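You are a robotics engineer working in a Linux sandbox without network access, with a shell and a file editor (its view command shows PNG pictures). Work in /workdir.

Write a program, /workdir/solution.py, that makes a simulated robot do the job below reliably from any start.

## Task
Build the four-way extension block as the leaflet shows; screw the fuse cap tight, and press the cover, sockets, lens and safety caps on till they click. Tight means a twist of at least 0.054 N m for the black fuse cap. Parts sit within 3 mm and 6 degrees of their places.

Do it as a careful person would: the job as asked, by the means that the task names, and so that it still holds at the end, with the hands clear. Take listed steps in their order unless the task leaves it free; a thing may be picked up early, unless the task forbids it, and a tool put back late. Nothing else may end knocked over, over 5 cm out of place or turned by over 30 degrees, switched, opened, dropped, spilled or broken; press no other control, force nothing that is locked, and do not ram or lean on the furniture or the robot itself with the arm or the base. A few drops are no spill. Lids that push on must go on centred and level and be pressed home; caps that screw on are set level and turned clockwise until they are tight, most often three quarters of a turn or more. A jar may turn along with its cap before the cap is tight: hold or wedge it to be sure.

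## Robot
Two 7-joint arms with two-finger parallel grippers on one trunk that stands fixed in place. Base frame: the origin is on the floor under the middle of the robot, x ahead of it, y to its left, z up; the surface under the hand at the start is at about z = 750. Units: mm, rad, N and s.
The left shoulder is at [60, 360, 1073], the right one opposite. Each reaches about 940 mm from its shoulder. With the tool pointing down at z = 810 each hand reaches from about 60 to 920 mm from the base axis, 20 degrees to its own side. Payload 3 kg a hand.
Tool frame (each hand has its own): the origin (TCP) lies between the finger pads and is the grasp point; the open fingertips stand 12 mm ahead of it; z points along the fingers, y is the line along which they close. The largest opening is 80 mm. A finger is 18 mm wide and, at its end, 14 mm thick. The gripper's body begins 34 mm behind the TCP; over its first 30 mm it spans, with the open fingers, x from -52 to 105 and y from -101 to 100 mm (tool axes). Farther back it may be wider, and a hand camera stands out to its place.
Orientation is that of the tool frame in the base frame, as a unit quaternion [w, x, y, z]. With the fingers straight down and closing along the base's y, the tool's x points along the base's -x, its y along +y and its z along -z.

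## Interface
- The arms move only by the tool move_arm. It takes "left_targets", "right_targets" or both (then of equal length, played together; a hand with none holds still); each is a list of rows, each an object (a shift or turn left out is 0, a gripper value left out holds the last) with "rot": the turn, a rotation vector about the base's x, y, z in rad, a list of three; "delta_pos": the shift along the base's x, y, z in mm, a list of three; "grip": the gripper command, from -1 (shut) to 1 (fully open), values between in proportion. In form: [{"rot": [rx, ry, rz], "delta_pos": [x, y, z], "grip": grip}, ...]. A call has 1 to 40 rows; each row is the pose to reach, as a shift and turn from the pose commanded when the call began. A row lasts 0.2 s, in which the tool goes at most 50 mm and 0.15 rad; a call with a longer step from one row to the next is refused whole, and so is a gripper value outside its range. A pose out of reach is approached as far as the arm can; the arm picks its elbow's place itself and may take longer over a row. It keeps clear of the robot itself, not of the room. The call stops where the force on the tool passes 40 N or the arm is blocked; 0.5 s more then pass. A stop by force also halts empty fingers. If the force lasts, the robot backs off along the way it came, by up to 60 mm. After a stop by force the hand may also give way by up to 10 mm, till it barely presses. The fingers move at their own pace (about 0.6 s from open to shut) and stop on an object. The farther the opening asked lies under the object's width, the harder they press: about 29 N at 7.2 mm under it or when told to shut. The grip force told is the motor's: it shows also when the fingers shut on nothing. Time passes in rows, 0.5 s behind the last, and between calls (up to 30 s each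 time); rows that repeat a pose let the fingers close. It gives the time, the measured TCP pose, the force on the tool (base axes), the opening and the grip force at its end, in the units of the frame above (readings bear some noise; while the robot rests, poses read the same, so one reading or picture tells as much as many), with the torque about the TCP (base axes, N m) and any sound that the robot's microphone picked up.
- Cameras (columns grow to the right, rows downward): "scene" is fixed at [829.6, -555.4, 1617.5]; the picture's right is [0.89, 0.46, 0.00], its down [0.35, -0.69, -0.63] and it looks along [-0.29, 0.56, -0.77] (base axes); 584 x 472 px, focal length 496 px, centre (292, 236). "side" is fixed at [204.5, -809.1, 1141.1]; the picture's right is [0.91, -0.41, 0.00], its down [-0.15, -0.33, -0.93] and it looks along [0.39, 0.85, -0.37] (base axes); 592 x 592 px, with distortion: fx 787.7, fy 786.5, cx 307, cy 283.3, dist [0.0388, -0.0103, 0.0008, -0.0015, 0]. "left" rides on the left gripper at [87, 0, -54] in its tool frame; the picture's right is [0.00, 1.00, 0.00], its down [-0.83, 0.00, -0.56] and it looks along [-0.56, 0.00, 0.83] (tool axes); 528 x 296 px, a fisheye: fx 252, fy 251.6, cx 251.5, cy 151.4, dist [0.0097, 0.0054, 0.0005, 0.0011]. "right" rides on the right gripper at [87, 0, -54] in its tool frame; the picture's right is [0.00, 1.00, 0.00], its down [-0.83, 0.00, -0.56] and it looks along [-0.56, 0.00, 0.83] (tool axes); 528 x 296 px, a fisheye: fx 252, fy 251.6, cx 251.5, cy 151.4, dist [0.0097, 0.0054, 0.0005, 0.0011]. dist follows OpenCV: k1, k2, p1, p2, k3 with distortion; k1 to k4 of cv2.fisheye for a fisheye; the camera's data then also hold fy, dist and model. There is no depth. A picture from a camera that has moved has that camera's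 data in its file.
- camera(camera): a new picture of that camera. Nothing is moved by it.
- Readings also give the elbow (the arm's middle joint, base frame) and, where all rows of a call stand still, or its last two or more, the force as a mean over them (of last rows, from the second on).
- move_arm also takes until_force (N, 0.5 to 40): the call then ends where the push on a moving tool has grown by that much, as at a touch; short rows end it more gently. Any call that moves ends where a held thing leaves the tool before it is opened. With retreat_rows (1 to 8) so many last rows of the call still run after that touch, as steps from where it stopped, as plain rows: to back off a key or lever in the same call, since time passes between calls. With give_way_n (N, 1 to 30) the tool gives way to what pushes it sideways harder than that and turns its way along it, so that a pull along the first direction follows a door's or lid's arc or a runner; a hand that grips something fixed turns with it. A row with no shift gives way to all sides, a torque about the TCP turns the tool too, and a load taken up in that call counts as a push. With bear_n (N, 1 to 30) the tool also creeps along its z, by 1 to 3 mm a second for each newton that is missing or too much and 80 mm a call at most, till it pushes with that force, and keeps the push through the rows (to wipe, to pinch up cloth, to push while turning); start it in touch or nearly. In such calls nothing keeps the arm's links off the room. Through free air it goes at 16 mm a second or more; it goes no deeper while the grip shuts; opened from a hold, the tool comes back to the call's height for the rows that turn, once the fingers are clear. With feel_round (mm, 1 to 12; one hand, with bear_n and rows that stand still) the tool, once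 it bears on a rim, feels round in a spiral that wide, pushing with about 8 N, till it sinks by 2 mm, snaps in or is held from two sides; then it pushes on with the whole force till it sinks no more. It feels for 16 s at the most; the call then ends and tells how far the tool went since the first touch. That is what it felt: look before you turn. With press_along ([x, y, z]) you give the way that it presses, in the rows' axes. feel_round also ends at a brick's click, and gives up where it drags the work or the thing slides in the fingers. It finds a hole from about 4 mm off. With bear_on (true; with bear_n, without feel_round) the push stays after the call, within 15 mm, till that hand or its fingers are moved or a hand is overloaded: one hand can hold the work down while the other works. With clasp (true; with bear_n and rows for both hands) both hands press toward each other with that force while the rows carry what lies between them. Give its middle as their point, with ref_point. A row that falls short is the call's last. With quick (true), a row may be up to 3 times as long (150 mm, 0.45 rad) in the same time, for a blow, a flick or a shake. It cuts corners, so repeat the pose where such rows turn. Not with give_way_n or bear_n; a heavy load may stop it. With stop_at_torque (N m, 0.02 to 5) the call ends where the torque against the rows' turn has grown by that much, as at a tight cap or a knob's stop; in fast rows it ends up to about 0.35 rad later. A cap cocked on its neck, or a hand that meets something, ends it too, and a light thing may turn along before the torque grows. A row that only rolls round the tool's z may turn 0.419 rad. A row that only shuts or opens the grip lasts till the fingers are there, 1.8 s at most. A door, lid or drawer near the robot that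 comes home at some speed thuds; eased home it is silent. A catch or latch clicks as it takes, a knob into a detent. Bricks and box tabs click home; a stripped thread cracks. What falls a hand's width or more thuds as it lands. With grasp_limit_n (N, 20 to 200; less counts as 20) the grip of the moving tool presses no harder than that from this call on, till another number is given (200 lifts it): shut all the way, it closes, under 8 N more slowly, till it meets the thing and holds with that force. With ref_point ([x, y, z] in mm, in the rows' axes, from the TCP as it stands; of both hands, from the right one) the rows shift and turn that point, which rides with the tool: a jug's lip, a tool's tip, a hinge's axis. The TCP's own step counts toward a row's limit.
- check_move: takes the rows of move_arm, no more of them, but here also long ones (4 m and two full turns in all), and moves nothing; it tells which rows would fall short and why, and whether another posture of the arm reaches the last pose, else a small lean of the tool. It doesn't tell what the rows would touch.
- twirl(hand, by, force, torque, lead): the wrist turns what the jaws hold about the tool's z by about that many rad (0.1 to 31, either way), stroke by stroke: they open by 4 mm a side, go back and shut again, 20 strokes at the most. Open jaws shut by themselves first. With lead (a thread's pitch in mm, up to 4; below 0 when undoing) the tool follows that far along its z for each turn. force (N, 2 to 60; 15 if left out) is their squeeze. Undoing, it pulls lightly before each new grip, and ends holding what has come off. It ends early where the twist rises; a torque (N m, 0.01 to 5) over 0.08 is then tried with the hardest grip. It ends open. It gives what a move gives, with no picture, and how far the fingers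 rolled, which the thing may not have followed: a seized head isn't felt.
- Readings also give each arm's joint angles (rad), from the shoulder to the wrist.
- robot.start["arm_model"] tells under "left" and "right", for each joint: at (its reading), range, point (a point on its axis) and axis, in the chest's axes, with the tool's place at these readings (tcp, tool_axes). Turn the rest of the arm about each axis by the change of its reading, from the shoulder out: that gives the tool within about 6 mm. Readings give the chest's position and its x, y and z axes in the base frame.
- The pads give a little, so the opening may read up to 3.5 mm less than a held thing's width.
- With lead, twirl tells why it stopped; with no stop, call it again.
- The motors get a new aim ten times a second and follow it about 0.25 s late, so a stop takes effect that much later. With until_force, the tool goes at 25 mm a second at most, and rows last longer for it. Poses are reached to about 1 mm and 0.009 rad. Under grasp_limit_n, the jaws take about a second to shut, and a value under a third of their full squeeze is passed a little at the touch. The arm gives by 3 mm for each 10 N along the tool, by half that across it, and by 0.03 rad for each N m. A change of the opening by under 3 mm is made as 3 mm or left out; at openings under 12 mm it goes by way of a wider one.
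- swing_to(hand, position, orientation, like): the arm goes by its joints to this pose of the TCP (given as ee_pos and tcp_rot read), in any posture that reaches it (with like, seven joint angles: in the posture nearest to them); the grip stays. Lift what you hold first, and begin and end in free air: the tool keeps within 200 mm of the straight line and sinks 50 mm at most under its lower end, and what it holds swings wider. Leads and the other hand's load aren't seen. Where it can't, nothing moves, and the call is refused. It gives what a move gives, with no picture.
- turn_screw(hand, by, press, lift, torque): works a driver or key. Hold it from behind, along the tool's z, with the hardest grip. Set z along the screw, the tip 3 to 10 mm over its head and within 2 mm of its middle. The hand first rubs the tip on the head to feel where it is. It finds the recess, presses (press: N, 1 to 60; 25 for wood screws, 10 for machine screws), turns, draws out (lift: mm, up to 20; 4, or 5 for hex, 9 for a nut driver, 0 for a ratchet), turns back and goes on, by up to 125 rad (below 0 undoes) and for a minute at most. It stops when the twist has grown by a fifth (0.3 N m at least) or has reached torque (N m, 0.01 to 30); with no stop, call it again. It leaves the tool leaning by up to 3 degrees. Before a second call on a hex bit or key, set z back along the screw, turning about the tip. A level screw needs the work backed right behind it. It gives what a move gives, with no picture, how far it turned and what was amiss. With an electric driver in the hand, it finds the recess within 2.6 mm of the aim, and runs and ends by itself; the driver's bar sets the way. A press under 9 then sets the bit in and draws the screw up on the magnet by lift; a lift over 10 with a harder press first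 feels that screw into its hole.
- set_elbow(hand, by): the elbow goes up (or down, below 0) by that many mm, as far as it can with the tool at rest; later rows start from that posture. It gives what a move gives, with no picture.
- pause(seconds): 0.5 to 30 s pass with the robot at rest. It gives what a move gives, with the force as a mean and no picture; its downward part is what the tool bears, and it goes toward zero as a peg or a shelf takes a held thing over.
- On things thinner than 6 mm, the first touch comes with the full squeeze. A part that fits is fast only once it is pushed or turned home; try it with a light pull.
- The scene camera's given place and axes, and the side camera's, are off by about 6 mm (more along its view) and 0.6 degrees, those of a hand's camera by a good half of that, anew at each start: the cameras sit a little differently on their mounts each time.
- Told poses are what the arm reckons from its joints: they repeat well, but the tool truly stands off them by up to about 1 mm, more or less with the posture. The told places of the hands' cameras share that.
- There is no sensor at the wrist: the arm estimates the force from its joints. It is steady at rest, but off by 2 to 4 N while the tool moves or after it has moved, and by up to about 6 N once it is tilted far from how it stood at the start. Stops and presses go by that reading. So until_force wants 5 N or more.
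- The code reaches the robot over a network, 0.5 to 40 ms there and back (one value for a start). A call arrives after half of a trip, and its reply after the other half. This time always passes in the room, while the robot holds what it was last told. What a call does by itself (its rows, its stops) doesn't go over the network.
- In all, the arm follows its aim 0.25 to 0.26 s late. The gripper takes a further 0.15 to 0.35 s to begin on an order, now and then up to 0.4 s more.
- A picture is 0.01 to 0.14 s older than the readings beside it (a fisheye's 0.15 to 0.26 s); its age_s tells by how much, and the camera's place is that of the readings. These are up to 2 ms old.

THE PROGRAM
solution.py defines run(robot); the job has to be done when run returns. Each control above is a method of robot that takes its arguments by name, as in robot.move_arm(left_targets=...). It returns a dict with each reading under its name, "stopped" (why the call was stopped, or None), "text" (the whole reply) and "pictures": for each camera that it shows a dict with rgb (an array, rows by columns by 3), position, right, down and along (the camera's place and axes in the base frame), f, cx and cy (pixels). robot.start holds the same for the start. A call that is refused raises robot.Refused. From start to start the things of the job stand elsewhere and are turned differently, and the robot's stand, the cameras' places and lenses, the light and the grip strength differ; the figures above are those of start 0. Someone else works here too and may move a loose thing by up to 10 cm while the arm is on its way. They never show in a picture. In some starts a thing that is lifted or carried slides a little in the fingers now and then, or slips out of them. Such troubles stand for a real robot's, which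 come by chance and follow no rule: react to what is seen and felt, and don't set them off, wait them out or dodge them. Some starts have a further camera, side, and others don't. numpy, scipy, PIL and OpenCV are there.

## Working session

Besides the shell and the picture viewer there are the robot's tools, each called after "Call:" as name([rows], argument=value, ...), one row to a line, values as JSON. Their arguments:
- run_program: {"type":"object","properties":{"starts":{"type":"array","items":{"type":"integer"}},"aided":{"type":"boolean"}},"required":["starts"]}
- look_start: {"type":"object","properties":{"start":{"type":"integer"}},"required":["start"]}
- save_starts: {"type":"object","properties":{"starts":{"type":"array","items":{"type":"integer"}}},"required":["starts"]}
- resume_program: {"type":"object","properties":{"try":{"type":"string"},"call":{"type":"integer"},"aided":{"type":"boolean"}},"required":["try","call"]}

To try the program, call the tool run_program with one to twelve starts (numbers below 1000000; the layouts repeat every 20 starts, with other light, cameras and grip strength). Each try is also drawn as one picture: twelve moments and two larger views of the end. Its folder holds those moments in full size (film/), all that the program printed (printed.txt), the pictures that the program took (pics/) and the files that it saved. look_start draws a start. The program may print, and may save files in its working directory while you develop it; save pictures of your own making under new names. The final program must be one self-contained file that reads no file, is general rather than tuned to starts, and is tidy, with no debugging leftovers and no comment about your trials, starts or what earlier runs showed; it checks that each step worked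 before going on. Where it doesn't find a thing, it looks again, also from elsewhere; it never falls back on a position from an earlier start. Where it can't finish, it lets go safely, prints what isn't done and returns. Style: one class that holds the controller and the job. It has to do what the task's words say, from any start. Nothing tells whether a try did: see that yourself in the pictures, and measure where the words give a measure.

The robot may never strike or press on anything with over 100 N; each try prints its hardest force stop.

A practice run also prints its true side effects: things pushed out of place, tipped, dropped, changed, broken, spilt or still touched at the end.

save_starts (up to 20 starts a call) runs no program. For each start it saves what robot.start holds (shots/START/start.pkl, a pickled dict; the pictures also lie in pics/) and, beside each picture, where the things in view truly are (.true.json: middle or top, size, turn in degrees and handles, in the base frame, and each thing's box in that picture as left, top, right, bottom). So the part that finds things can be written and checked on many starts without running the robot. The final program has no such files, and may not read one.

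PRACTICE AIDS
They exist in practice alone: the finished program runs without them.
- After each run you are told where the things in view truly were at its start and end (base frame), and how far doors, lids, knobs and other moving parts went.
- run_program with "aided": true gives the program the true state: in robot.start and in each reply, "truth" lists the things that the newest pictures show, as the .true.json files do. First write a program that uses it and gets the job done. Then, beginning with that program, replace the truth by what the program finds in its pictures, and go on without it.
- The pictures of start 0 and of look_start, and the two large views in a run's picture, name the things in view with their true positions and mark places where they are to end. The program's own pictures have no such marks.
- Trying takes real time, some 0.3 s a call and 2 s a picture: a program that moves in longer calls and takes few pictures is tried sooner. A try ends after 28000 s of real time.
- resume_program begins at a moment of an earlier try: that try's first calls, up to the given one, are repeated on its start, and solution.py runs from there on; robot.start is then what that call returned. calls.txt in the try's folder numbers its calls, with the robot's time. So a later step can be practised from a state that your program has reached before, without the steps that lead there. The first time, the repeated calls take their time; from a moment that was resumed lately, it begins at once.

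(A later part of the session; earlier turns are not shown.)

```bash
cd /workdir && cat src/c_vision.py
```

```text
# --------------------------------------------------------------------------------- vision

CLEAR, FAINT = 0.3, 0.15
FLAT = (4, 4, 0.01, 1e-4, 1e-4, 0.15)
FREE = (5, 5, 5, 0.15, 0.15, 0.15)
WIDE = (7, 5, 4, 3, 2, 2)
BROAD = 40


def view_of(picture):
    """A picture made ready for measuring, with its camera where the picture tells."""
    eye = shift(*picture["position"])
    eye[:3, :3] = Rotation.from_matrix(np.c_[picture["right"], picture["down"], picture["along"]]).as_matrix()
    image = cv2.GaussianBlur(picture["rgb"].astype(np.float32), (0, 0), 0.6)
    valid = np.zeros(image.shape[:2], np.float32)
    valid[4:-4, 4:-4] = 1
    if picture.get("model") == "fisheye":
        rows, columns = np.indices(valid.shape)
        valid[np.hypot(columns - picture["cx"], rows - picture["cy"]) > 1.06 * picture["f"]] = 0
    return Record(lens=picture, eye=eye, image=image, valid=valid, gain=np.ones(3), screens=[])


def white_balance(view):
    """The gains that give the green mat in a view its known colour."""
    values = view.image[view.valid > 0]
    green = values[(values[:, 1] > 1.04 * values[:, ::2].max(1)) & (values[:, 1] > 30)]
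    return np.divide(MAT_RGB, np.median(green, 0)) if len(green) > 500 else np.ones(3)


def project(lens, points):
    """Pixels of points given in the camera's frame."""
    k = lens.get("dist", np.zeros(5))
    across, depth = points[..., :2], points[..., 2:]
    if lens.get("model") == "fisheye":
        radius = np.maximum(length(across), 1e-9)[..., None]
        angle = np.arctan2(radius, depth)
        square = angle ** 2
        flat = across / radius * angle * (1 + square * (k[0] + square * (k[1] + square * (k[2] + square * k[3]))))
    else:
        x, y = np.moveaxis(np.clip(across / np.maximum(depth, 1e-3), -1.5, 1.5), -1, 0)
        square = x * x + y * y
        gain = 1 + square * (k[0] + square * (k[1] + square * k[4]))
        flat = np.stack([x * gain + 2 * k[2] * x * y + k[3] * (square + 2 * x * x),
                         y * gain + 2 * k[3] * x * y + k[2] * (square + 2 * y * y)], -1)
    return flat * (lens["f"], lens.get("fy", lens["f"])) + (lens["cx"], lens["cy"])


def pixels_at(image, pixels):
    """The image's values at pixels of any leading shape; 0 outside it."""
    flat = np.asarray(pixels, np.float32).reshape(-1, 2)
    padded = np.pad(flat, ((0, 1024 - len(flat) % 1024), (0, 0))).reshape(-1, 1024, 2)
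    values = cv2.remap(image, padded, None, cv2.INTER_LINEAR).reshape(-1, *image.shape[2:])
    return values[:len(flat)].reshape(pixels.shape[:-1] + image.shape[2:])


def in_sight(view, points, screens):
    """Which points (camera frame) lie in the picture, with no screen (body, pose) before them."""
    pixels = project(view.lens, points)
    seen = (points[..., 2] > 0) & (pixels_at(view.valid, pixels) > 0.99)
    for body, pose in screens:
        if seen.any():
            seen[seen] = ~hidden(body, pose, points[seen])
    return seen


def visible_edges(view, body, pose, screens=()):
    """The edge samples that the view shows of a body at a pose in the camera's frame."""
    points = carry(pose, body.points)
    normals = body.normals @ pose[:3, :3].T
    facing = -dot(normals, unit(points)[:, None])
    outline = (facing[:, 0] > 0) != (facing[:, 1] > 0)
    crease = (facing > 0.12).all(1) & (dot(normals[:, 0], normals[:, 1]) < 0.6)
    index = np.flatnonzero(outline | crease)
    index = index[in_sight(view, points[index], [(body, pose), *screens])]
    points, outline = points[index], outline[index]
    face = np.where(outline, facing[index].argmax(1), (normals[index] @ view.eye[2, :3]).argmax(1))
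    pixels = project(view.lens, points)
    along = project(view.lens, points + 0.1 * body.tangents[index] @ pose[:3, :3].T) - pixels
    inward = np.where(outline[:, None], -unit(body.normals[index].sum(1)), 0) * 0.2 + body.inward[index, face]
    inward = project(view.lens, points + 0.1 * inward @ pose[:3, :3].T) - pixels
    across = unit(along[:, ::-1] * (1, -1))
    across *= np.where(dot(across, inward) > 0, -1, 1)[:, None]
    weights = body.weights[index] * np.minimum(length(along) / 0.15, 1) * np.where(outline, 1, 0.5)
    return Record(index=index, points=body.points[index], pixels=pixels, across=across, weights=weights,
                  outline=outline, colours=body.colours[index])


def edge_strength(edges, outward, level):
    """How well colour steps (outward, on a mean level) suit their edges: white is the brighter
    side of its edges, a hole the darker one, and black the darker side of its outline."""
    names = np.array(COLOUR_NAMES)[edges.colours]
    sign = 1.0 * ((names == "hole") | (names == "window") | (names == "black") & edges.outline) - (names == "white")
    size = length(outward) / (level + 25)
    return np.where(sign[:, None] * outward.sum(-1) >= 0, size, 0)


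def match_edges(view, edges, reach):
    """For each edge sample, the offset across it of the best step in the picture, and its strength."""
    offsets = np.arange(-reach - 1.5, reach + 1.6, 0.5)
    sideways = edges.across[:, ::-1] * (1, -1)
    spots = edges.pixels[:, None] + offsets[:, None] * edges.across[:, None]
    profile = np.mean([pixels_at(view.image, spots + s * sideways[:, None]) for s in (-1.2, 0, 1.2)], 0)
    outward = profile[:, 4:] - profile[:, :-4] + profile[:, 3:-1] - profile[:, 1:-3]
    strength = edge_strength(edges, outward, profile.mean((1, 2))[:, None])
    before, middle, after = strength[:, :-2], strength[:, 1:-1], strength[:, 2:]
    peaks = np.where((middle >= before) & (middle > after), middle, 0)
    best = (np.sqrt(peaks) * np.exp(-0.7 * (offsets[3:-3] / reach) ** 2)).argmax(1)
    pick = np.arange(len(best)), best
    bend = np.minimum(before[pick] - 2 * middle[pick] + after[pick], -1e-6)
    fine = np.clip(0.25 * (before[pick] - after[pick]) / bend, -0.25, 0.25)
    return offsets[3:-3][best] + fine, peaks[pick]


def fit_edges(sights, place, spread, reaches=(4, 3, 2, 2)):
    """Finds the unknowns, expected within spread of 0, that lay bodies' edges on the pictures.

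    sights lists (view, body, screens); place(unknowns) gives each body's pose in its camera."""
    spread = np.asarray(spread, float)
    scaled = np.zeros(len(spread))
    for reach in reaches:
        poses = place(scaled * spread)
        trials = [place((scaled + 1e-3 * axis) * spread) for axis in np.eye(len(spread))]
        slopes, misses, weights, trusts = [], [], [], []
        for n, (view, body, screens) in enumerate(sights):
            edges = visible_edges(view, body, poses[n], screens)
            offsets, strength = match_edges(view, edges, reach)
            moved = project(view.lens, np.array([carry(trial[n], edges.points) for trial in trials]))
            slopes.append(dot(moved - edges.pixels, edges.across).T / 1e-3)
            misses.append(offsets)
            weights.append(edges.weights)
            trusts.append(np.clip((strength - 0.08) / 0.25, 0, 1))
        slopes, misses, weights, trusts = map(np.concatenate, (slopes, misses, weights, trusts))
        change = np.zeros(len(spread))
        for width in np.geomspace(reach / 2, 0.5, 5):
            rest = misses - slopes @ change
            weighted = slopes.T * (weights * trusts / (1 + (rest / width) ** 2) ** 2 / 0.6 ** 2)
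            normal = weighted @ slopes + np.eye(len(spread))
            change = np.linalg.solve(normal, weighted @ misses - scaled)
        scaled += change
    close = np.exp(-0.5 * ((misses - slopes @ change) / 0.8) ** 2)
    return Record(unknowns=scaled * spread, doubt=np.sqrt(np.diag(np.linalg.inv(normal))) * spread,
                  support=weights.sum(), quality=(weights * trusts * close).sum() / max(weights.sum(), 1.0))


def sight(view, body, others=()):
    """What fit_edges needs of a body in a view; the fingers and others (body, pose) may hide it."""
    back = inverse(view.eye)
    return view, body, [(screen, back @ pose) for screen, pose in [*view.screens, *others]]


def likeness(values, colour):
    """How likely, from 0 to 1, balanced pixels show a colour in some light or shade."""
    first, last, slack, brightness = COLOURS[colour]
    logs, level, streak = np.log(values + 10), values.mean(-1), np.subtract(last, first)
    hue = logs[..., ::2] - logs[..., 1:2] - first
    off_hue = length(hue - np.clip(hue @ streak / (streak @ streak), 0, 1)[..., None] * streak) / slack
    off_level = np.log((level + 10) / (np.clip(level, *brightness) + 10)) / 0.18
    return 1 / (1 + off_hue ** 4 + off_level ** 4) * (1 - 0.8 * likeness(values, "mat") if colour == "black" else 1)


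def colour_score(view, points, colours, seen):
    """How well the picture bears out the colours of the seen face points (last axis but one)."""
    values = pixels_at(view.image, project(view.lens, points)) * view.gain
    total = weight = 0.0
    for colour in set(colours.astype(int)) - {COLOUR_NAMES.index("window")}:
        mine = colours == colour
        count = seen[..., mine].sum(-1)
        hits = (likeness(values[..., mine, :], COLOUR_NAMES[colour]) * seen[..., mine]).sum(-1)
        total, weight = total + hits / np.maximum(count, 1) ** 0.6, weight + count ** 0.4
    return total / np.maximum(weight, 1)


def colour_match(view, body, screens, pose):
    """The colour score of a body at a pose in the camera's frame."""
    points = carry(pose, body.faces[:, :3])
    return colour_score(view, points, body.faces[:, 6], in_sight(view, points, [(body, pose), *screens]))


def measure(views, body, pose, spread, others=(), frame=None, reaches=(4, 3, 2, 2)):
    """The body's pose near the given one, with a score from 0 to 1 for how well the views show it.

    spread is the expected error along and about the axes of frame (else of the body's middle)."""
    frame = shift(*carry(pose, (body.low + body.high) / 2)) if frame is None else frame
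    if body.round and abs(pose[:3, 2] @ frame[:3, 2]) > 0.9:
        spread = (*spread[:5], 1e-4)
    sights = [sight(view, body, others) for view in views]
    backs = [inverse(view.eye) for view in views]
    within = inverse(frame) @ pose

    def place(step):
        return frame @ nudge(np.eye(4), step) @ within

    fit = fit_edges(sights, lambda step: [back @ place(step) for back in backs], spread, reaches)
    pose = place(fit.unknowns)
    colour = np.mean([colour_match(*seen, back @ pose) for seen, back in zip(sights, backs)])
    return Record(body=body, pose=pose, score=fit.quality * colour * min(1, fit.support / 8))


def clearest(found):
    return max(found, key=lambda item: item.score)


def unless_beaten(expected, rivals, margin=1.25):
    """The expected finding, or the clearest rival if that is clearer by the margin."""
    rival = clearest([expected, *rivals])
    return rival if rival.score > margin * expected.score + 0.03 else expected


def levels_near(ground, place):
    return {ground(place[:2] + aside) for aside in itertools.product((-18, 18), repeat=2)}


def spots_of(view, sign, centre, radius):
    """Places like a mark in the level plane round centre, the likeliest first."""
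    ticks = np.arange(-radius - sign.size, radius + sign.size, sign.size / 4)
    grid = np.stack([*np.meshgrid(ticks, ticks), np.zeros((len(ticks),) * 2)], -1) + centre
    points = carry(inverse(view.eye), grid)
    inner = cv2.GaussianBlur(pixels_at(view.image, project(view.lens, points)), (0, 0), 0.7) * view.gain
    ring = np.array([np.roll(inner, offset, (0, 1))
                     for offset in ((4, 0), (3, 3), (0, 4), (-3, 3), (-4, 0), (-3, -3), (0, -4), (3, -3))])
    steps = length(ring) - length(inner) if sign.hole else length(ring - inner)
    contrast = np.sort(steps / (length(ring) + length(inner) + 30), axis=0)[:4].mean(0)
    rating = cv2.GaussianBlur(contrast * likeness(np.median(ring, 0) if sign.hole else inner, sign.colour), (0, 0), 1.2)
    peaks = (rating == cv2.dilate(rating, np.ones((7, 7)))) & (rating > 0.02) & (length(grid - centre) < radius)
    peaks[peaks] = in_sight(view, points[peaks], sight(view, None)[2])
    return grid[peaks][np.argsort(-rating[peaks])]


def likely_poses(view, way, spot):
    """Turns a part in a stance about its mark, held near spot; gives the poses, the likeliest first."""
    body, offset = way.body, carry(way.rest, way.mark.point)
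    count = int(np.clip(2 * length((carry(way.rest, body.corners) - offset)[:, :2]).max(), 36, 240))
    yaws = np.arange(count) * 2 * np.pi / count if not body.round or abs(way.rest[2, 2]) < 0.99 else [0]
    poses = np.array([shift(*spot) @ spin(z=yaw) @ shift(*-offset) @ way.rest for yaw in yaws])
    back, faces = inverse(view.eye), body.faces[::1 + len(body.faces) // 1000]
    points = np.array([carry(back @ pose, faces[:, :3]) for pose in poses])
    seen = dot(faces[:, 3:6] @ (back @ poses)[:, :3, :3].transpose(0, 2, 1), unit(points)) < -0.3
    seen &= in_sight(view, points, [])
    colours = colour_score(view, points, faces[:, 6], seen)
    ticks = np.linspace(-3, 3, 7) if body.span.max() > BROAD else np.linspace(-0.45, 0.45, 17) * way.mark.size
    slips = np.array([(x, y, 0) for x in ticks for y in ticks])
    rated = []
    for n in np.argsort(-colours)[:max(36, count // 4) if colours.max() > 0.25 else 0]:
        edges = visible_edges(view, body, back @ poses[n])
        pixels = project(view.lens, carry(back, carry(poses[n], edges.points)[:, None] + slips))
        outside, inside = (pixels_at(view.image, pixels + side * edges.across[:, None]) for side in (1.5, -1.5))
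        strength = np.minimum(edge_strength(edges, outside - inside, (outside + inside).mean(-1) / 2), 0.35)
        fits = edges.weights @ strength / max(edges.weights.sum(), 4)
        best = np.argsort(-fits)[:5]
        fits = fits[best] * colour_score(view, points[n] + slips[best, None] @ view.eye[:3, :3], faces[:, 6], seen[n])
        rated.append((fits.max(), shift(*slips[best[fits.argmax()]]) @ poses[n]))
    return [pose for _, pose in sorted(rated, key=lambda pair: -pair[0])]


def search(view, kind, ground, centre, radius, others=(), tries=4):
    """Parts of a kind that the view shows within radius of centre (x, y), the clearest first.

    ground(place) gives the height of the surface; marks on others (body, pose) are passed over."""
    eye, back, found = view.eye[:3, 3], inverse(view.eye), []
    for way in kind.stances:
        height = carry(way.rest, way.mark.point)[2]
        spots = spots_of(view, way.mark, np.r_[centre, ground(centre) + height], radius)[:50]
        spots = spots[in_sight(view, carry(back, spots + 20 * unit(spots - eye)), sight(view, None, others)[2])]
        for spot in spots[:tries]:
            for level in levels_near(ground, spot):
                place = eye + (spot - eye) * (level + height - eye[2]) / (spot[2] - eye[2])
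                fits = [measure([view], way.body, pose, FLAT, others) for pose in likely_poses(view, way, place)[:4]]
                found += [item for item in fits if ground(middle(item)[:2]) == level]
    return apart(found)


def middle(item):
    return carry(item.pose, (item.body.low + item.body.high) / 2)


def overlap(first, second):
    """Whether two findings take up much of the same room."""
    def share(one, other):
        return np.mean(gap_to(other.body, carry(inverse(other.pose) @ one.pose, one.body.faces[::3, :3])) < 2)
    return max(share(first, second), share(second, first)) > 0.3


def apart(found):
    """The findings, the clearest first, without those that overlap a clearer one."""
    kept = []
    for item in sorted(found, key=lambda item: -item.score):
        if item.score > FAINT and not any(overlap(item, other) for other in kept):
            kept.append(item)
    return kept
```

```bash
cd /workdir && sed -n 1,330p src/d_job.py
```

```text
# ----------------------------------------------------------------------------------- arms

LONGEST_STRETCH = 710
ROLL_MIDDLE, ROLL_RANGE = -0.785, 2.6
PARKED = [0, -0.76, 0, 2.88, 0, 1.02, 0]
# The joints' shares in a swivel of the elbow, and the third joint's angle that keeps it a little inward.
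SWIVEL = np.array([-0.8, 0, 1, 0, -0.85, 0, -0.45])
TUCKED = -0.32


def wrist_of(arm, tool):
    """For a tool pose: the wrist's distance from the shoulder and the angle of the last joint."""
    flange = carry(inverse(tool), arm.shoulder) + (0, 0, 207)
    roll = wrapped(arm.side * np.arctan2(flange[1], flange[0]), ROLL_MIDDLE)
    return np.hypot(length(flange[:2]) - 88, flange[2]), roll


def effort(arm, tool):
    """How awkward a tool pose, and the way down to it, is for the arm; infinite out of reach."""
    stretch, roll = wrist_of(arm, tool)
    if max(stretch, wrist_of(arm, raised(tool, 60))[0]) > LONGEST_STRETCH or abs(roll - ROLL_MIDDLE) > ROLL_RANGE:
        return np.inf
    return 0.04 * roll ** 2 + stretch / 2000 + max(stretch - 685, 0) / 50


def within_reach(arm, tool):
    """The tool pose, drawn toward the shoulder as far as it takes to reach it."""
    for _ in range(200):
        if wrist_of(arm, tool)[0] > LONGEST_STRETCH + 3:
            tool = shift(*3 * unit(arm.shoulder[:2] - tool[:2, 3])) @ tool
    return tool


def posture_of(arm, tool):
    """A tool pose as x, y, z, lean about x and y, and yaw; the yaw is one that the wrist can make."""
    axis = np.cross((0, 0, -1), tool[:3, 2])
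    lean = unit(axis) * np.arctan2(length(axis), -tool[2, 2])
    level = spin(*-lean) @ tool @ DOWN
    outward = np.arctan2(*(tool[:2, 3] - arm.shoulder[:2])[::-1])
    yaw = wrapped(np.arctan2(level[1, 0], level[0, 0]), outward + arm.side * ROLL_MIDDLE)
    return np.r_[tool[:3, 3], lean[:2], yaw]


def tool_at(posture):
    return shift(*posture[:3]) @ spin(*posture[3:5]) @ spin(z=posture[5]) @ DOWN


# ------------------------------------------------------------------------------------ job

TOUCH_N, PRESS_N = 7, 30
CAP_TORQUE, CAP_PITCH, CAP_TURNS = 0.12, 1.5, 3
SLIPS = (0, 0), (4, 0), (-4, 0), (0, 4), (0, -4)
SPIRAL = np.reshape([(0.16 * angle * np.sin(angle), 0.16 * angle * np.cos(angle))
                     for angle in np.sqrt(np.arange(1, 61) * 9.0)], (-1, 3, 2))


class Job:
    """Drives both arms and keeps track of the block, the loose parts and the fitted ones."""

    def __init__(self, robot):
        self.robot = robot
        self.arms = [Record(name=name, side=side, mount=MOUNT, gain=None, block=None, held=None,
                            shoulder=np.add(robot.start["chest position"], robot.start["arm_model"][name]["point"][0]))
                     for name, side in (("left", 1), ("right", -1))]
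        self.block = shift(z=TABLE_Z + BOARD_THICKNESS)
        self.loose, self.fitted, self.decoys = [], [], []
        self.covered = np.mgrid[-100:215:5, -440:440:5, 0:1].reshape(3, -1).T
        self.clicks = 0
        self.note(robot.start)
        for arm in self.arms:
            arm.aim = arm.pose

    def run(self):
        try:
            self.find_block()
            self.take_stock()
            for kind, goal in LEAFLET[len(self.fitted):]:
                self.fit(kind, goal)
            print("The extension block is built.")
        except (RuntimeError, self.robot.Refused) as trouble:
            print(f"Stopped: {trouble}. Not fitted: {', '.join(kind.name for kind, _ in LEAFLET[len(self.fitted):])}.")
        for arm in self.arms:
            with contextlib.suppress(RuntimeError, self.robot.Refused):
                if arm.held:
                    self.set_down(arm, arm.held.way.source)
                self.park(arm)

    # ---- moving

    def note(self, reply):
        """Takes the readings of a reply."""
        for arm in self.arms:
            arm.pose = shift(*reply[arm.name + "_ee_pos"])
            arm.pose[:3, :3] = Rotation.from_quat(np.roll(reply[arm.name + "_tcp_rot"], -1)).as_matrix()
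            arm.opening, arm.joints = reply[arm.name + "_opening"], np.array(reply[arm.name + "_joint angles"])
            if arm.held and arm.opening < min(arm.held.opening - 3, 0.6 * arm.held.opening):
                arm.held = None
        self.listen(reply)

    def listen(self, reply):
        self.clicks += any(line.startswith("heard") and ("snap" in line or "click" in line)
                           for line in reply["text"].splitlines())

    def move(self, arm, poses, opening=None, touching=False, **options):
        """Plays tool poses as rows and tells whether they ran to their end.

        arm.aim is where the last command puts the tool in free air; readings there correct it."""
        steps = [step_between(arm.aim, pose) for pose in poses]
        grip = {} if opening is None else {"grip": min(opening, 80) / 40 - 1}
        rows = [{"delta_pos": step[:3].tolist(), "rot": step[3:].tolist(), **grip} for step in steps]
        reply = self.robot.move_arm(**{arm.name + "_targets": rows}, **options)
        self.note(reply)
        finished = not reply["stopped"] and "out of reach" not in reply["text"]
        error = step_between(poses[-1], arm.pose)
        share = 1 if not finished else 0 if touching else 1 if length(error[:3]) > 2 else 0.3
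        arm.aim = nudge(poses[-1], share * error)
        return finished

    def swing(self, arm, tool, joints):
        """Goes by the joints to a tool pose, in the posture nearest to the given one."""
        orientation = np.roll(Rotation.from_matrix(tool[:3, :3]).as_quat(), 1)
        with contextlib.suppress(self.robot.Refused):
            self.note(self.robot.swing_to(hand=arm.name, position=tool[:3, 3].tolist(),
                                          orientation=orientation.tolist(), like=list(map(float, joints))))
            arm.aim = arm.pose

    def clear_above(self, arm, tool):
        """The tool pose, raised till the hand and what it holds pass over everything."""
        bodies = hand_bodies(tool, arm.opening) + ([(arm.held.body, tool @ arm.held.pose)] if arm.held else [])
        lowest = min(carry(pose, body.corners)[:, 2].min() for body, pose in bodies)
        highest = max(carry(pose, body.corners)[:, 2].max() for body, pose in self.things())
        return raised(tool, max(highest + 12 - lowest, 0))

    def travel(self, arm, target, opening=None):
        """Goes up, across and down to a tool pose, and tells whether it got there."""
        start, end = posture_of(arm, arm.aim), posture_of(arm, target)
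        count = int(max(length(end[:3] - start[:3]) / 38, length(end[3:] - start[3:]) / 0.13)) + 2
        across = [within_reach(arm, self.clear_above(arm, tool_at(posture)))
                  for posture in np.linspace(start, end, count)]
        corners = [arm.aim, *across]
        path = [pose for leg in zip(corners, corners[1:]) for pose in straight(*leg)]
        for n in range(0, len(path), 10):
            if not self.move(arm, path[n:n + 10], opening):
                return False
            if abs(arm.joints[2] - TUCKED) > 0.25:
                self.swing(arm, arm.aim, arm.joints + (TUCKED - arm.joints[2]) * SWIVEL)
        return misfit(FINGER, path[-1], target) < 0.5 or self.move(arm, straight(arm.aim, target), opening)

    def lower(self, arm, target, force, stride=2.0):
        """Sinks to a tool pose, or till the push grows by force; gives the height left over it."""
        self.move(arm, straight(arm.aim, target, stride)[:40], touching=True, until_force=force)
        return arm.pose[2, 3] - target[2, 3]

    def set_opening(self, arm, opening):
        self.move(arm, [arm.aim], opening, touching=True)

    def rise(self, arm, by):
        self.move(arm, straight(arm.aim, raised(arm.aim, by), 15))

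    def park(self, arm):
        """Takes a hand out of the other one's way."""
        rest = shift(*arm.shoulder + (300, 10 * arm.side, -50)) @ DOWN
        if misfit(FINGER, arm.pose, rest) > 10:
            self.travel(arm, within_reach(arm, raised(self.clear_above(arm, arm.aim), 30)))
            self.swing(arm, rest, PARKED)
        if misfit(FINGER, arm.pose, rest) > 10 and not self.travel(arm, rest):
            raise RuntimeError(f"the {arm.name} arm is blocked")

    def call_up(self, arm):
        self.park(self.arms[arm is self.arms[0]])

    # ---- seeing

    def things(self, block=None, without=None):
        """The block and the loose parts, as (body, pose)."""
        block = self.block if block is None else block
        return [(BASE.body, block), *[(kind.body, block @ goal) for kind, goal in self.fitted],
                *[(item.body, item.pose) for item in self.loose if item is not without]]

    def ground(self, place):
        """The height of the mat or the table at a place."""
        under = carry(inverse(self.block), [[*place, self.block[2, 3] - BOARD_THICKNESS / 2]])
        return self.block[2, 3] - BOARD_THICKNESS * (gap_to(BOARD, under)[0] > 0)

    def look(self, arm):
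        """A new view from a hand at rest."""
        self.note(self.robot.pause(seconds=0.5))
        reply = self.robot.camera(camera=arm.name)
        self.listen(reply)
        view = view_of(reply["pictures"][arm.name])
        view.tool = view.eye @ inverse(MOUNT)
        view.tool[:3, 3] = arm.pose[:3, 3]
        view.eye = view.tool @ arm.mount
        view.gain = white_balance(view) if arm.gain is None else arm.gain
        view.screens = [(FINGER, view.tool @ spin(z=turn) @ shift(y=arm.opening / 2)) for turn in (0, np.pi)]
        if all(other.gain is not None for other in self.arms):
            shown = pixels_at(view.image, project(view.lens, carry(inverse(view.eye) @ self.block, self.covered)))
            self.covered = self.covered[likeness(shown * view.gain, "mat") < 0.6]
        return view

    def look_from(self, arm, tool, opening=80):
        self.call_up(arm)
        self.travel(arm, within_reach(arm, self.clear_above(arm, tool)), opening)
        return self.look(arm)

    def find_pads(self, arm, view):
        """Roughly places a hand's camera by where it shows the open finger pads."""
        guesses = [view.tool @ MOUNT @ shift(*offset) @ inverse(MOUNT)
                   for offset in itertools.product((-4, 0, 4), (-4, 0, 4), (-10, 0, 10))]
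        bare = Record(**{**vars(view), "eye": view.tool @ MOUNT, "screens": []})
        pads = clearest(measure([bare], OPEN_PADS, guess, (6, 6, 6, 1e-4, 1e-4, 1e-4), reaches=(7, 5, 3, 2))
                        for guess in guesses)
        arm.mount = inverse(pads.pose) @ bare.eye
        view.eye = view.tool @ arm.mount

    def find_block(self):
        """Looks over the table for the base, then measures it with each hand."""
        for x, y in ((560, 130), (560, -60), (640, 280), (400, 200), (400, -200), (620, -280)):
            arm = self.arms[y < 0]
            view = self.look_from(arm, shift(x, y, TABLE_Z + 220) @ DOWN)
            self.find_pads(arm, view)
            found = search(view, BASE, lambda place: TABLE_Z + BOARD_THICKNESS, np.array([x + 60, y]), 300, tries=6)
            if found and found[0].score > CLEAR and all(self.calibrate(arm, found[0].pose) for arm in self.arms):
                self.block = nudge(self.arms[0].block, step_between(*[arm.block for arm in self.arms]) / 2)
                return
        raise RuntimeError("the base was not found")

    def calibrate(self, arm, block):
        """Finds how the camera sits on a hand, and where that hand has the base, from views all round."""
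        views, arm.block = [], block
        for y, z, yaw in ((60, 210, 0), (105, 130, 0), (105, 80, 60), (105, 80, -90), (105, 110, -165)):
            tool = shift(*carry(arm.block, (0, 0, z)) + (0, arm.side * y, 0)) @ spin(z=arm.side * yaw * DEG) @ DOWN
            views.append(self.look_from(arm, tool))
            if len(views) == 1:
                self.find_pads(arm, views[0])
            sights = [sight(view, BASE.body) for view in views] + [(view, OPEN_PADS, []) for view in views]

            def mount_and_block(step):
                return nudge(np.eye(4), step[:6]) @ arm.mount, nudge(arm.block, step[6:])

            def place(step):
                mount, base = mount_and_block(step)
                return [inverse(view.tool @ mount) @ base for view in views] + [inverse(mount)] * len(views)

            spread = (1, 1, 1, 0.006, 0.006, 0.006, 8, 8, 2, 1e-4, 1e-4, 0.03)
            fit = fit_edges(sights, place, spread, (7, 5, 4, 3, 2, 2))
            arm.mount, arm.block = mount_and_block(fit.unknowns)
        arm.gain, arm.home = views[0].gain, arm.block
        return fit.quality > 0.4

    def survey(self):
        """Views of the whole work place, one by one."""
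        for arm in self.arms[::-1]:
            for x, y in ((50, 130), (50, 350), (-140, 350), (-140, 130)):
                yield self.look_from(arm, shift(*self.block[:3, 3] + (x, arm.side * y, 150)) @ DOWN)

    def spot(self, kind, views):
        """Adds the parts of a kind that are still missing, as far as the views show them."""
        found = [item for view in views
                 for item in search(view, kind, self.ground, carry(view.tool, (-35, 0, 0))[:2], 210, self.things(),
                                    tries=8 if kind is SOCKET else 2)]
        for item in found:
            item.kind = kind
            item.score *= 0.7 ** sum(length(middle(item) - place) < 15 for place in self.decoys)
        self.loose += apart(found)[:self.missing(kind)]

    def missing(self, kind):
        return sum(other is kind for other, _ in LEAFLET[len(self.fitted):]) - len(self.stock(kind))

    def stock(self, kind):
        return [item for item in self.loose if item.kind is kind]

    def forget(self, item):
        self.loose = [other for other in self.loose if other is not item]

    def take_stock(self):
        """Finds the loose parts, beginning with those that are hardest to mistake."""
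        views, self.loose = list(self.survey()), []
        for kind in (COVER, SWITCH, GREEN, BLUE, BROWN, SAFETY_CAP, SOCKET, LENS, INLET, FUSE_CAP, FUSE):
            if self.missing(kind):
                self.spot(kind, views)

    def track_block(self, arm, view):
        """Measures the block anew, by its outermost parts that sit fast."""
        members = [(BASE, np.eye(4)), *self.fitted]
        fast = [n for n, (kind, _) in enumerate(members) if kind is COVER or kind is SOCKET] or [0]
        things = self.things(arm.block) + ([(arm.held.body, view.tool @ arm.held.pose)] if arm.held else [])
        sights = [sight(view, things[n][0], things[:n] + things[n + 1:]) for n in fast]

        def fit_from(start, spread):
            fit = fit_edges(sights, lambda step: [inverse(view.eye) @ nudge(start, step) @ members[n][1] for n in fast],
                            spread)
            return Record(pose=nudge(start, fit.unknowns), score=fit.quality * min(1, fit.support / 20))

        flat = levelled(arm.block, arm.home[2, 3])
        seen = clearest(fit_from(start, (1, 1, 0.2, 1e-4, 1e-4, 0.005)) for start in (flat, arm.home))
        seen = unless_beaten(seen, [fit_from(shift(x, y, 1) @ flat, (3, 3, 1.5, 0.01, 0.03, 0.015))
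                                    for x, y in ((0, 0), (0, 7), (0, -7), (5, 0), (-5, 0))])
        if seen.score > CLEAR:
            arm.block = seen.pose

    def track_held(self, arm, view):
        """Measures how the part sits in the fingers: as it was gripped, unless it clearly slid."""
        held = arm.held

        def fit_from(pose, spread):
            return measure([view], held.body, pose, spread, self.things(arm.block), frame=view.tool)

        gripped = view.tool @ held.gripped
        seen = unmoved = fit_from(gripped, (0.5, 0.3, 0.1, 1e-3, 1e-3, 1e-3))
        seen = unless_beaten(seen, [fit_from(shift(*x * view.tool[:3, 0] - (0, 0, drop)) @ gripped,
                                             (2, 0.3, 1, 1e-3, 1e-3, 1e-3)) for x in (-4, 0, 4) for drop in (0, 3, 7)])
        if held.body.span[:2].min() > BROAD:
            seen = unless_beaten(seen, [fit_from(view.tool @ spin(y=turn) @ inverse(view.tool) @ seen.pose,
                                                 (2, 0.3, 1, 1e-3, 0.1, 1e-3)) for turn in (-0.1, 0, 0.1)])
        held.pose = inverse(view.tool) @ seen.pose
        if seen is not unmoved:
            held.gripped = held.pose

    # ---- planning

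    def approach(self, arm, kind, grip, pose, obstacles):
        """The easiest of a part's like poses at which the hand has room for a grip: (effort, pose)."""
        poses = [pose @ spin(z=2 * np.pi * n / kind.turns) for n in range(kind.turns)]
        for cost, n in sorted((effort(arm, like @ grip.frame), n) for n, like in enumerate(poses)):
            if cost < np.inf and not any(collide(*pair) for pair in itertools.product(
                    obstacles, hand_bodies(poses[n] @ grip.frame, grip.width))):
                return cost, poses[n]
        return np.inf, None
```

```bash
cd /workdir && sed -n 331,610p src/d_job.py
```

```text
    def transfer(self, item, start, end, final):
        """The cheapest way to take a part from one pose to another in one grip."""
        obstacles = [(BOARD, self.block), (SURROUNDINGS, self.block), *self.things(without=item)]
        best = Record(cost=np.inf, arm=None, item=item)
        for grip, arm in itertools.product(item.kind.grips, self.arms):
            upright = grip.frame[2, 2] < -0.999
            if grip.cost >= best.cost or final and not (grip.central and (upright or item.kind is not FUSE_CAP)):
                continue
            taking, source = self.approach(arm, item.kind, grip, start, obstacles)
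            if grip.cost + taking < best.cost:
                leaving, target = self.approach(arm, item.kind, grip, end, obstacles)
                if grip.cost + taking + leaving < best.cost:
                    best = Record(cost=grip.cost + taking + leaving, arm=arm, item=item, grip=grip, source=source,
                                  target=inverse(self.block) @ target, final=final)
        return best

    def free_places(self, item):
        """Poses on bare mat where a part can be set down, the handiest for both arms first."""
        body, others = item.kind.body, self.things(without=item)
        places = [self.block @ shift(x, y) for x in (-76, 0, 76, 120, 180) for y in range(-400, 401, 40)]
        for pose in sorted(places, key=lambda pose: max(length(pose[:3, 3] - arm.shoulder) for arm in self.arms)):
            covered = carry(inverse(pose) @ self.block, self.covered)[:, :2]
            if not (np.abs(covered) < body.span[:2] / 2 + 14).all(1).any() and not any(
                    collide((body, pose), other) for other in others):
                yield pose

    def plan(self, item, goal):
        """The next transfer for a part: to its goal, or to a place where it can be gripped anew."""
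        goal = self.block @ goal
        best = self.transfer(item, item.pose, goal, True)
        detour = 12 if item.kind is LENS or item.kind is FUSE or item.kind is SAFETY_CAP else 2
        tries = 3 if best.cost > detour + 1 else 0
        for place in self.free_places(item) if tries else ():
            first = self.transfer(item, item.pose, place, False)
            if first.cost < np.inf:
                first.cost += detour + self.transfer(item, place, goal, True).cost
            best = min(best, first, key=lambda way: way.cost)
            tries -= 1 if first.cost < np.inf else 0.2
            if tries <= 0:
                break
        return best

    # ---- taking

    def settle(self, views, item):
        """A loose part's pose from two views: level on what bears it, unless it clearly leans."""
        others, centre = self.things(without=item), middle(item)
        ray = (centre - views[0].eye[:3, 3]) / (centre[2] - views[0].eye[2, 3])
        levels = {ground + way.rest[2, 3] for way in item.kind.stances for ground in levels_near(self.ground, centre)}
        poses = [levelled(shift(*(z - item.pose[2, 3]) * ray) @ item.pose, z) @ spin(z=turn)
                 for z in levels for turn in (0, np.pi)]
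        flat = clearest(measure(views, item.body, pose, (3, 3, 0.15, 1e-4, 1e-4, 0.15), others, reaches=WIDE)
                        for pose in poses)
        leaning = [measure(views, item.body, shift(*z * ray) @ item.pose, FREE, others, reaches=WIDE)
                   for z in (-6, 0, 6)]
        return unless_beaten(flat, leaning, 1.1 if item.body.span[:2].min() > BROAD else 1.4)

    def confirm(self, view, item):
        """Updates a loose part's pose from a close view, and tells whether it is still there."""
        others, kind = self.things(without=item), item.kind
        seen = clearest([measure([view], item.body, shift(*slip) @ item.pose, FLAT, others) for slip in SLIPS]
                        + search(view, kind, self.ground, middle(item)[:2], 20 + kind.body.span.max() / 4, others))
        if seen.score > CLEAR:
            item.body, item.pose = seen.body, seen.pose
        return seen.score > CLEAR

    def look_for(self, arm, kind, place):
        """Looks round a place for a part that is not where it was thought to be."""
        self.spot(kind, [self.look_from(arm, shift(place[0] - 30, place[1], self.block[2, 3] + 150) @ DOWN)])

    def take(self, way, goal):
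        """Looks closely at a part and picks it up; gives the transfer begun, or None."""
        arm, item = way.arm, way.item
        aside = min((raised(way.source @ way.grip.frame @ spin(z=turn), 55) for turn in (-0.8, 0.8)),
                    key=lambda tool: abs(wrist_of(arm, tool)[1] - ROLL_MIDDLE))
        first = self.look_from(arm, aside)
        if not self.confirm(first, item):
            self.decoys.append(middle(item))
            self.forget(item)
            self.look_for(arm, item.kind, middle(item))
            return None
        way = self.plan(item, goal)
        if way.arm is not arm:
            return None
        item.pose = way.source
        second = self.look_from(arm, raised(item.pose @ way.grip.frame, 25), way.grip.width + 14)
        item.pose = self.settle([first, second], item).pose
        seen = measure([second], item.body, item.pose, (1, 1, 0.01, 1e-4, 1e-4, 0.03), self.things(without=item))
        if seen.score < 0.8 * CLEAR:
            return None
        item.pose = seen.pose
        way = self.plan(item, goal)
        return way if way.arm is arm and self.pinch(way) else None

    def pinch(self, way):
        """Closes the fingers on a measured part and lifts it; tells whether they met its width."""
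        arm, grip = way.arm, way.grip
        tool = way.source @ grip.frame
        if not self.travel(arm, raised(tool, 22), grip.width + 9) or self.lower(arm, tool, TOUCH_N, 4) > 2.5:
            self.rise(arm, 30)
            self.take_stock()
            return False
        self.set_opening(arm, 0)
        if abs(arm.opening - grip.width + 0.7) > 2.5:
            self.set_opening(arm, max(arm.opening, grip.width) + 8)
            self.rise(arm, 30)
            return False
        offset = step_between(np.eye(4), inverse(arm.pose) @ tool) * (1, 0, 1, 0, 1, 0)
        pose = nudge(np.eye(4), offset) @ inverse(grip.frame)
        arm.held = Record(body=way.item.kind.body, pose=pose, gripped=pose, way=way, opening=arm.opening)
        self.forget(way.item)
        self.rise(arm, 25)
        return True

    # ---- fitting

    def bring(self, arm, tool):
        """Carries the held part to a tool pose; an arm that is hindered starts afresh from its rest."""
        for _ in range(2):
            if self.travel(arm, tool) or not arm.held:
                return
            self.park(arm)
        raise RuntimeError(f"the {arm.name} arm is blocked")

    def line_up(self, arm, target, heights):
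        """Brings the held part over a pose on the block; gives the tool pose that seats it, or None."""
        for height in heights:
            if arm.held:
                self.bring(arm, raised(arm.block @ target @ inverse(arm.held.pose), height))
            view = self.look(arm)
            if not arm.held:
                return None
            self.track_held(arm, view)
            self.track_block(arm, view)
        return arm.block @ target @ inverse(arm.held.pose)

    def rub(self, arm, seat, offsets):
        """Slides the held part through offsets from its seat under a light push; tells whether it sank."""
        height = arm.pose[2, 3]
        self.move(arm, [shift(x, y, height - seat[2, 3] - 1.8) @ seat for x, y in offsets], touching=True)
        return arm.pose[2, 3] < height - 0.6

    def insert(self, arm, kind, seat):
        """Lowers the held part into its place, feeling round where it catches; tells whether it is in."""
        clicks, pressed = self.clicks, 0
        self.move(arm, straight(arm.aim, raised(seat, kind.travel + 3)))
        for arc in [None, *SPIRAL]:
            if not arm.held:
                return False
            if arc is not None and not self.rub(arm, seat, arc):
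                continue
            left = self.lower(arm, shift(z=seat[2, 3] - arm.aim[2, 3] - 4) @ arm.aim, TOUCH_N) - 4
            if kind.clicks and left < kind.slack and self.clicks == clicks:
                self.press(arm)
                pressed += 1
            if self.clicks > clicks or pressed > 1 or left < kind.slack and not kind.clicks:
                return True
        return pressed > 0

    def press(self, arm, force=PRESS_N):
        self.lower(arm, raised(arm.aim, -20), force, 1.0)

    def release(self, arm):
        """Takes the load off the fingers, opens them and rises."""
        arm.held = None
        self.move(arm, [shift(*arm.pose[:3, 3] - arm.aim[:3, 3]) @ arm.aim], touching=True)
        self.set_opening(arm, max(arm.opening + 8, 13))
        self.rise(arm, 35)

    def set_down(self, arm, pose):
        """Leaves the held part at a pose on the table."""
        seat = self.line_up(arm, inverse(arm.block) @ pose, [22])
        if seat is not None:
            self.lower(arm, raised(seat, -5), TOUCH_N)
        if arm.held:
            kind = arm.held.way.item.kind
            self.loose.append(Record(kind=kind, body=kind.body, pose=pose))
            self.release(arm)

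    def twirl(self, arm, by):
        """Turns the fuse cap; gives how far the fingers rolled and whether the twist stopped them."""
        reply = self.robot.twirl(hand=arm.name, by=by, torque=CAP_TORQUE, lead=float(np.sign(by)) * CAP_PITCH)
        self.note(reply)
        arm.aim = arm.pose
        return reply["fingers rolled"], "torque" in (reply["stopped"] or "")

    def screw_tight(self, arm):
        """Runs the cap down its whole thread and gives it a last twist; tells whether it is tight."""
        rolled = 0
        for _ in range(8):
            turn, stopped = self.twirl(arm, 24)
            rolled += turn
            if arm.opening < 5:
                return False
            if stopped and turn < 0.5 and rolled > (CAP_TURNS - 0.7) * 2 * np.pi:
                self.set_opening(arm, 0)
                self.move(arm, [arm.aim @ spin(z=0.03 * n) for n in range(1, 6)], touching=True)
                return True
            if stopped and turn < 0.5:
                self.twirl(arm, -rolled - 0.5)
                rolled = 0
        return False

    def prod(self, arm, point):
        """Presses on a point of the block with the shut fingers."""
        ways = [shift(*carry(arm.block, point)) @ spin(z=yaw) @ grip.frame
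                for grip in PRODS for yaw in np.arange(4) * np.pi / 4]
        tool = min(ways, key=lambda tool: effort(arm, tool) + 30 * (1 + tool[2, 2]))
        self.travel(arm, raised(tool, 12), 0)
        self.lower(arm, raised(tool, -4), TOUCH_N)
        self.press(arm, PRESS_N + 5)
        self.rise(arm, 35)

    def inspect(self, arm, kind, goal):
        """Where a part that was let go at its goal has come to lie, or None if it is not there."""
        view = self.look(arm)
        self.fitted.append((kind, goal))
        self.track_block(arm, view)
        self.fitted.pop()
        home, others, tip = arm.block @ goal, self.things(arm.block), min(kind.travel / kind.body.span[1], 0.2)
        seen = measure([view], kind.body, home, (1.5, 1.5, 0.3, 1e-3, 1e-3, 0.04), others)
        rivals = [measure([view], kind.body, home @ shift(z=share * kind.travel) @ spin(x=turn), FREE, others)
                  for share, turn in ((0, 0), (1, 0), (0.5, tip), (0.5, -tip))]
        seen = unless_beaten(seen, [rival for rival in rivals if rival.pose[2, 3] > home[2, 3] - 2], 1.5)
        return seen if seen.score > FAINT else None

    def mount(self, way):
        """Brings the held part home; tells whether it sits there as it should."""
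        arm, kind, clicks = way.arm, way.item.kind, self.clicks
        for heights in ((30, 6), (6,), (6,)):
            seat = self.line_up(arm, way.target, np.add(heights, kind.travel))
            if seat is None:
                return False
            if self.insert(arm, kind, seat):
                break
        else:
            if arm.held:
                self.set_down(arm, way.source)
            return False
        fast = self.screw_tight(arm) if kind is FUSE_CAP else False
        self.release(arm)
        seen = self.inspect(arm, kind, way.target)
        sits = seen is not None and misfit(kind.body, seen.pose, arm.block @ way.target) < 3.5
        for y in (-53, 78, -153) if kind is COVER else (0,):
            if sits and kind.clicks and self.clicks == clicks:
                self.prod(arm, carry(way.target, (0, y, kind.body.high[2])))
        if self.clicks > clicks if kind.clicks else fast if kind is FUSE_CAP else sits:
            return True
        if seen is not None:
            self.loose.append(Record(kind=kind, body=kind.body, pose=seen.pose))
        return False

    def fit(self, kind, goal):
        """Does one step of the leaflet.  Of like parts the lowest goes first, while there is most room."""
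        for _ in range(10):
            ways = [self.plan(item, goal) for item in self.stock(kind)]
            way = min(ways, key=lambda way: way.cost + way.item.pose[2, 3] / 10, default=None)
            if way is None or way.arm is None:
                self.take_stock()
                continue
            way = self.take(way, goal)
            if way is None:
                continue
            if not way.final:
                self.set_down(way.arm, self.block @ way.target)
            elif self.mount(way):
                self.fitted.append((kind, goal))
                return
            if self.missing(kind):
                self.look_for(way.arm, kind, way.arm.pose[:2, 3])
        raise RuntimeError(f"the {kind.name} could not be fitted")


PRODS = grips("y", 0, 0)


def run(robot):
    Job(robot).run()
```

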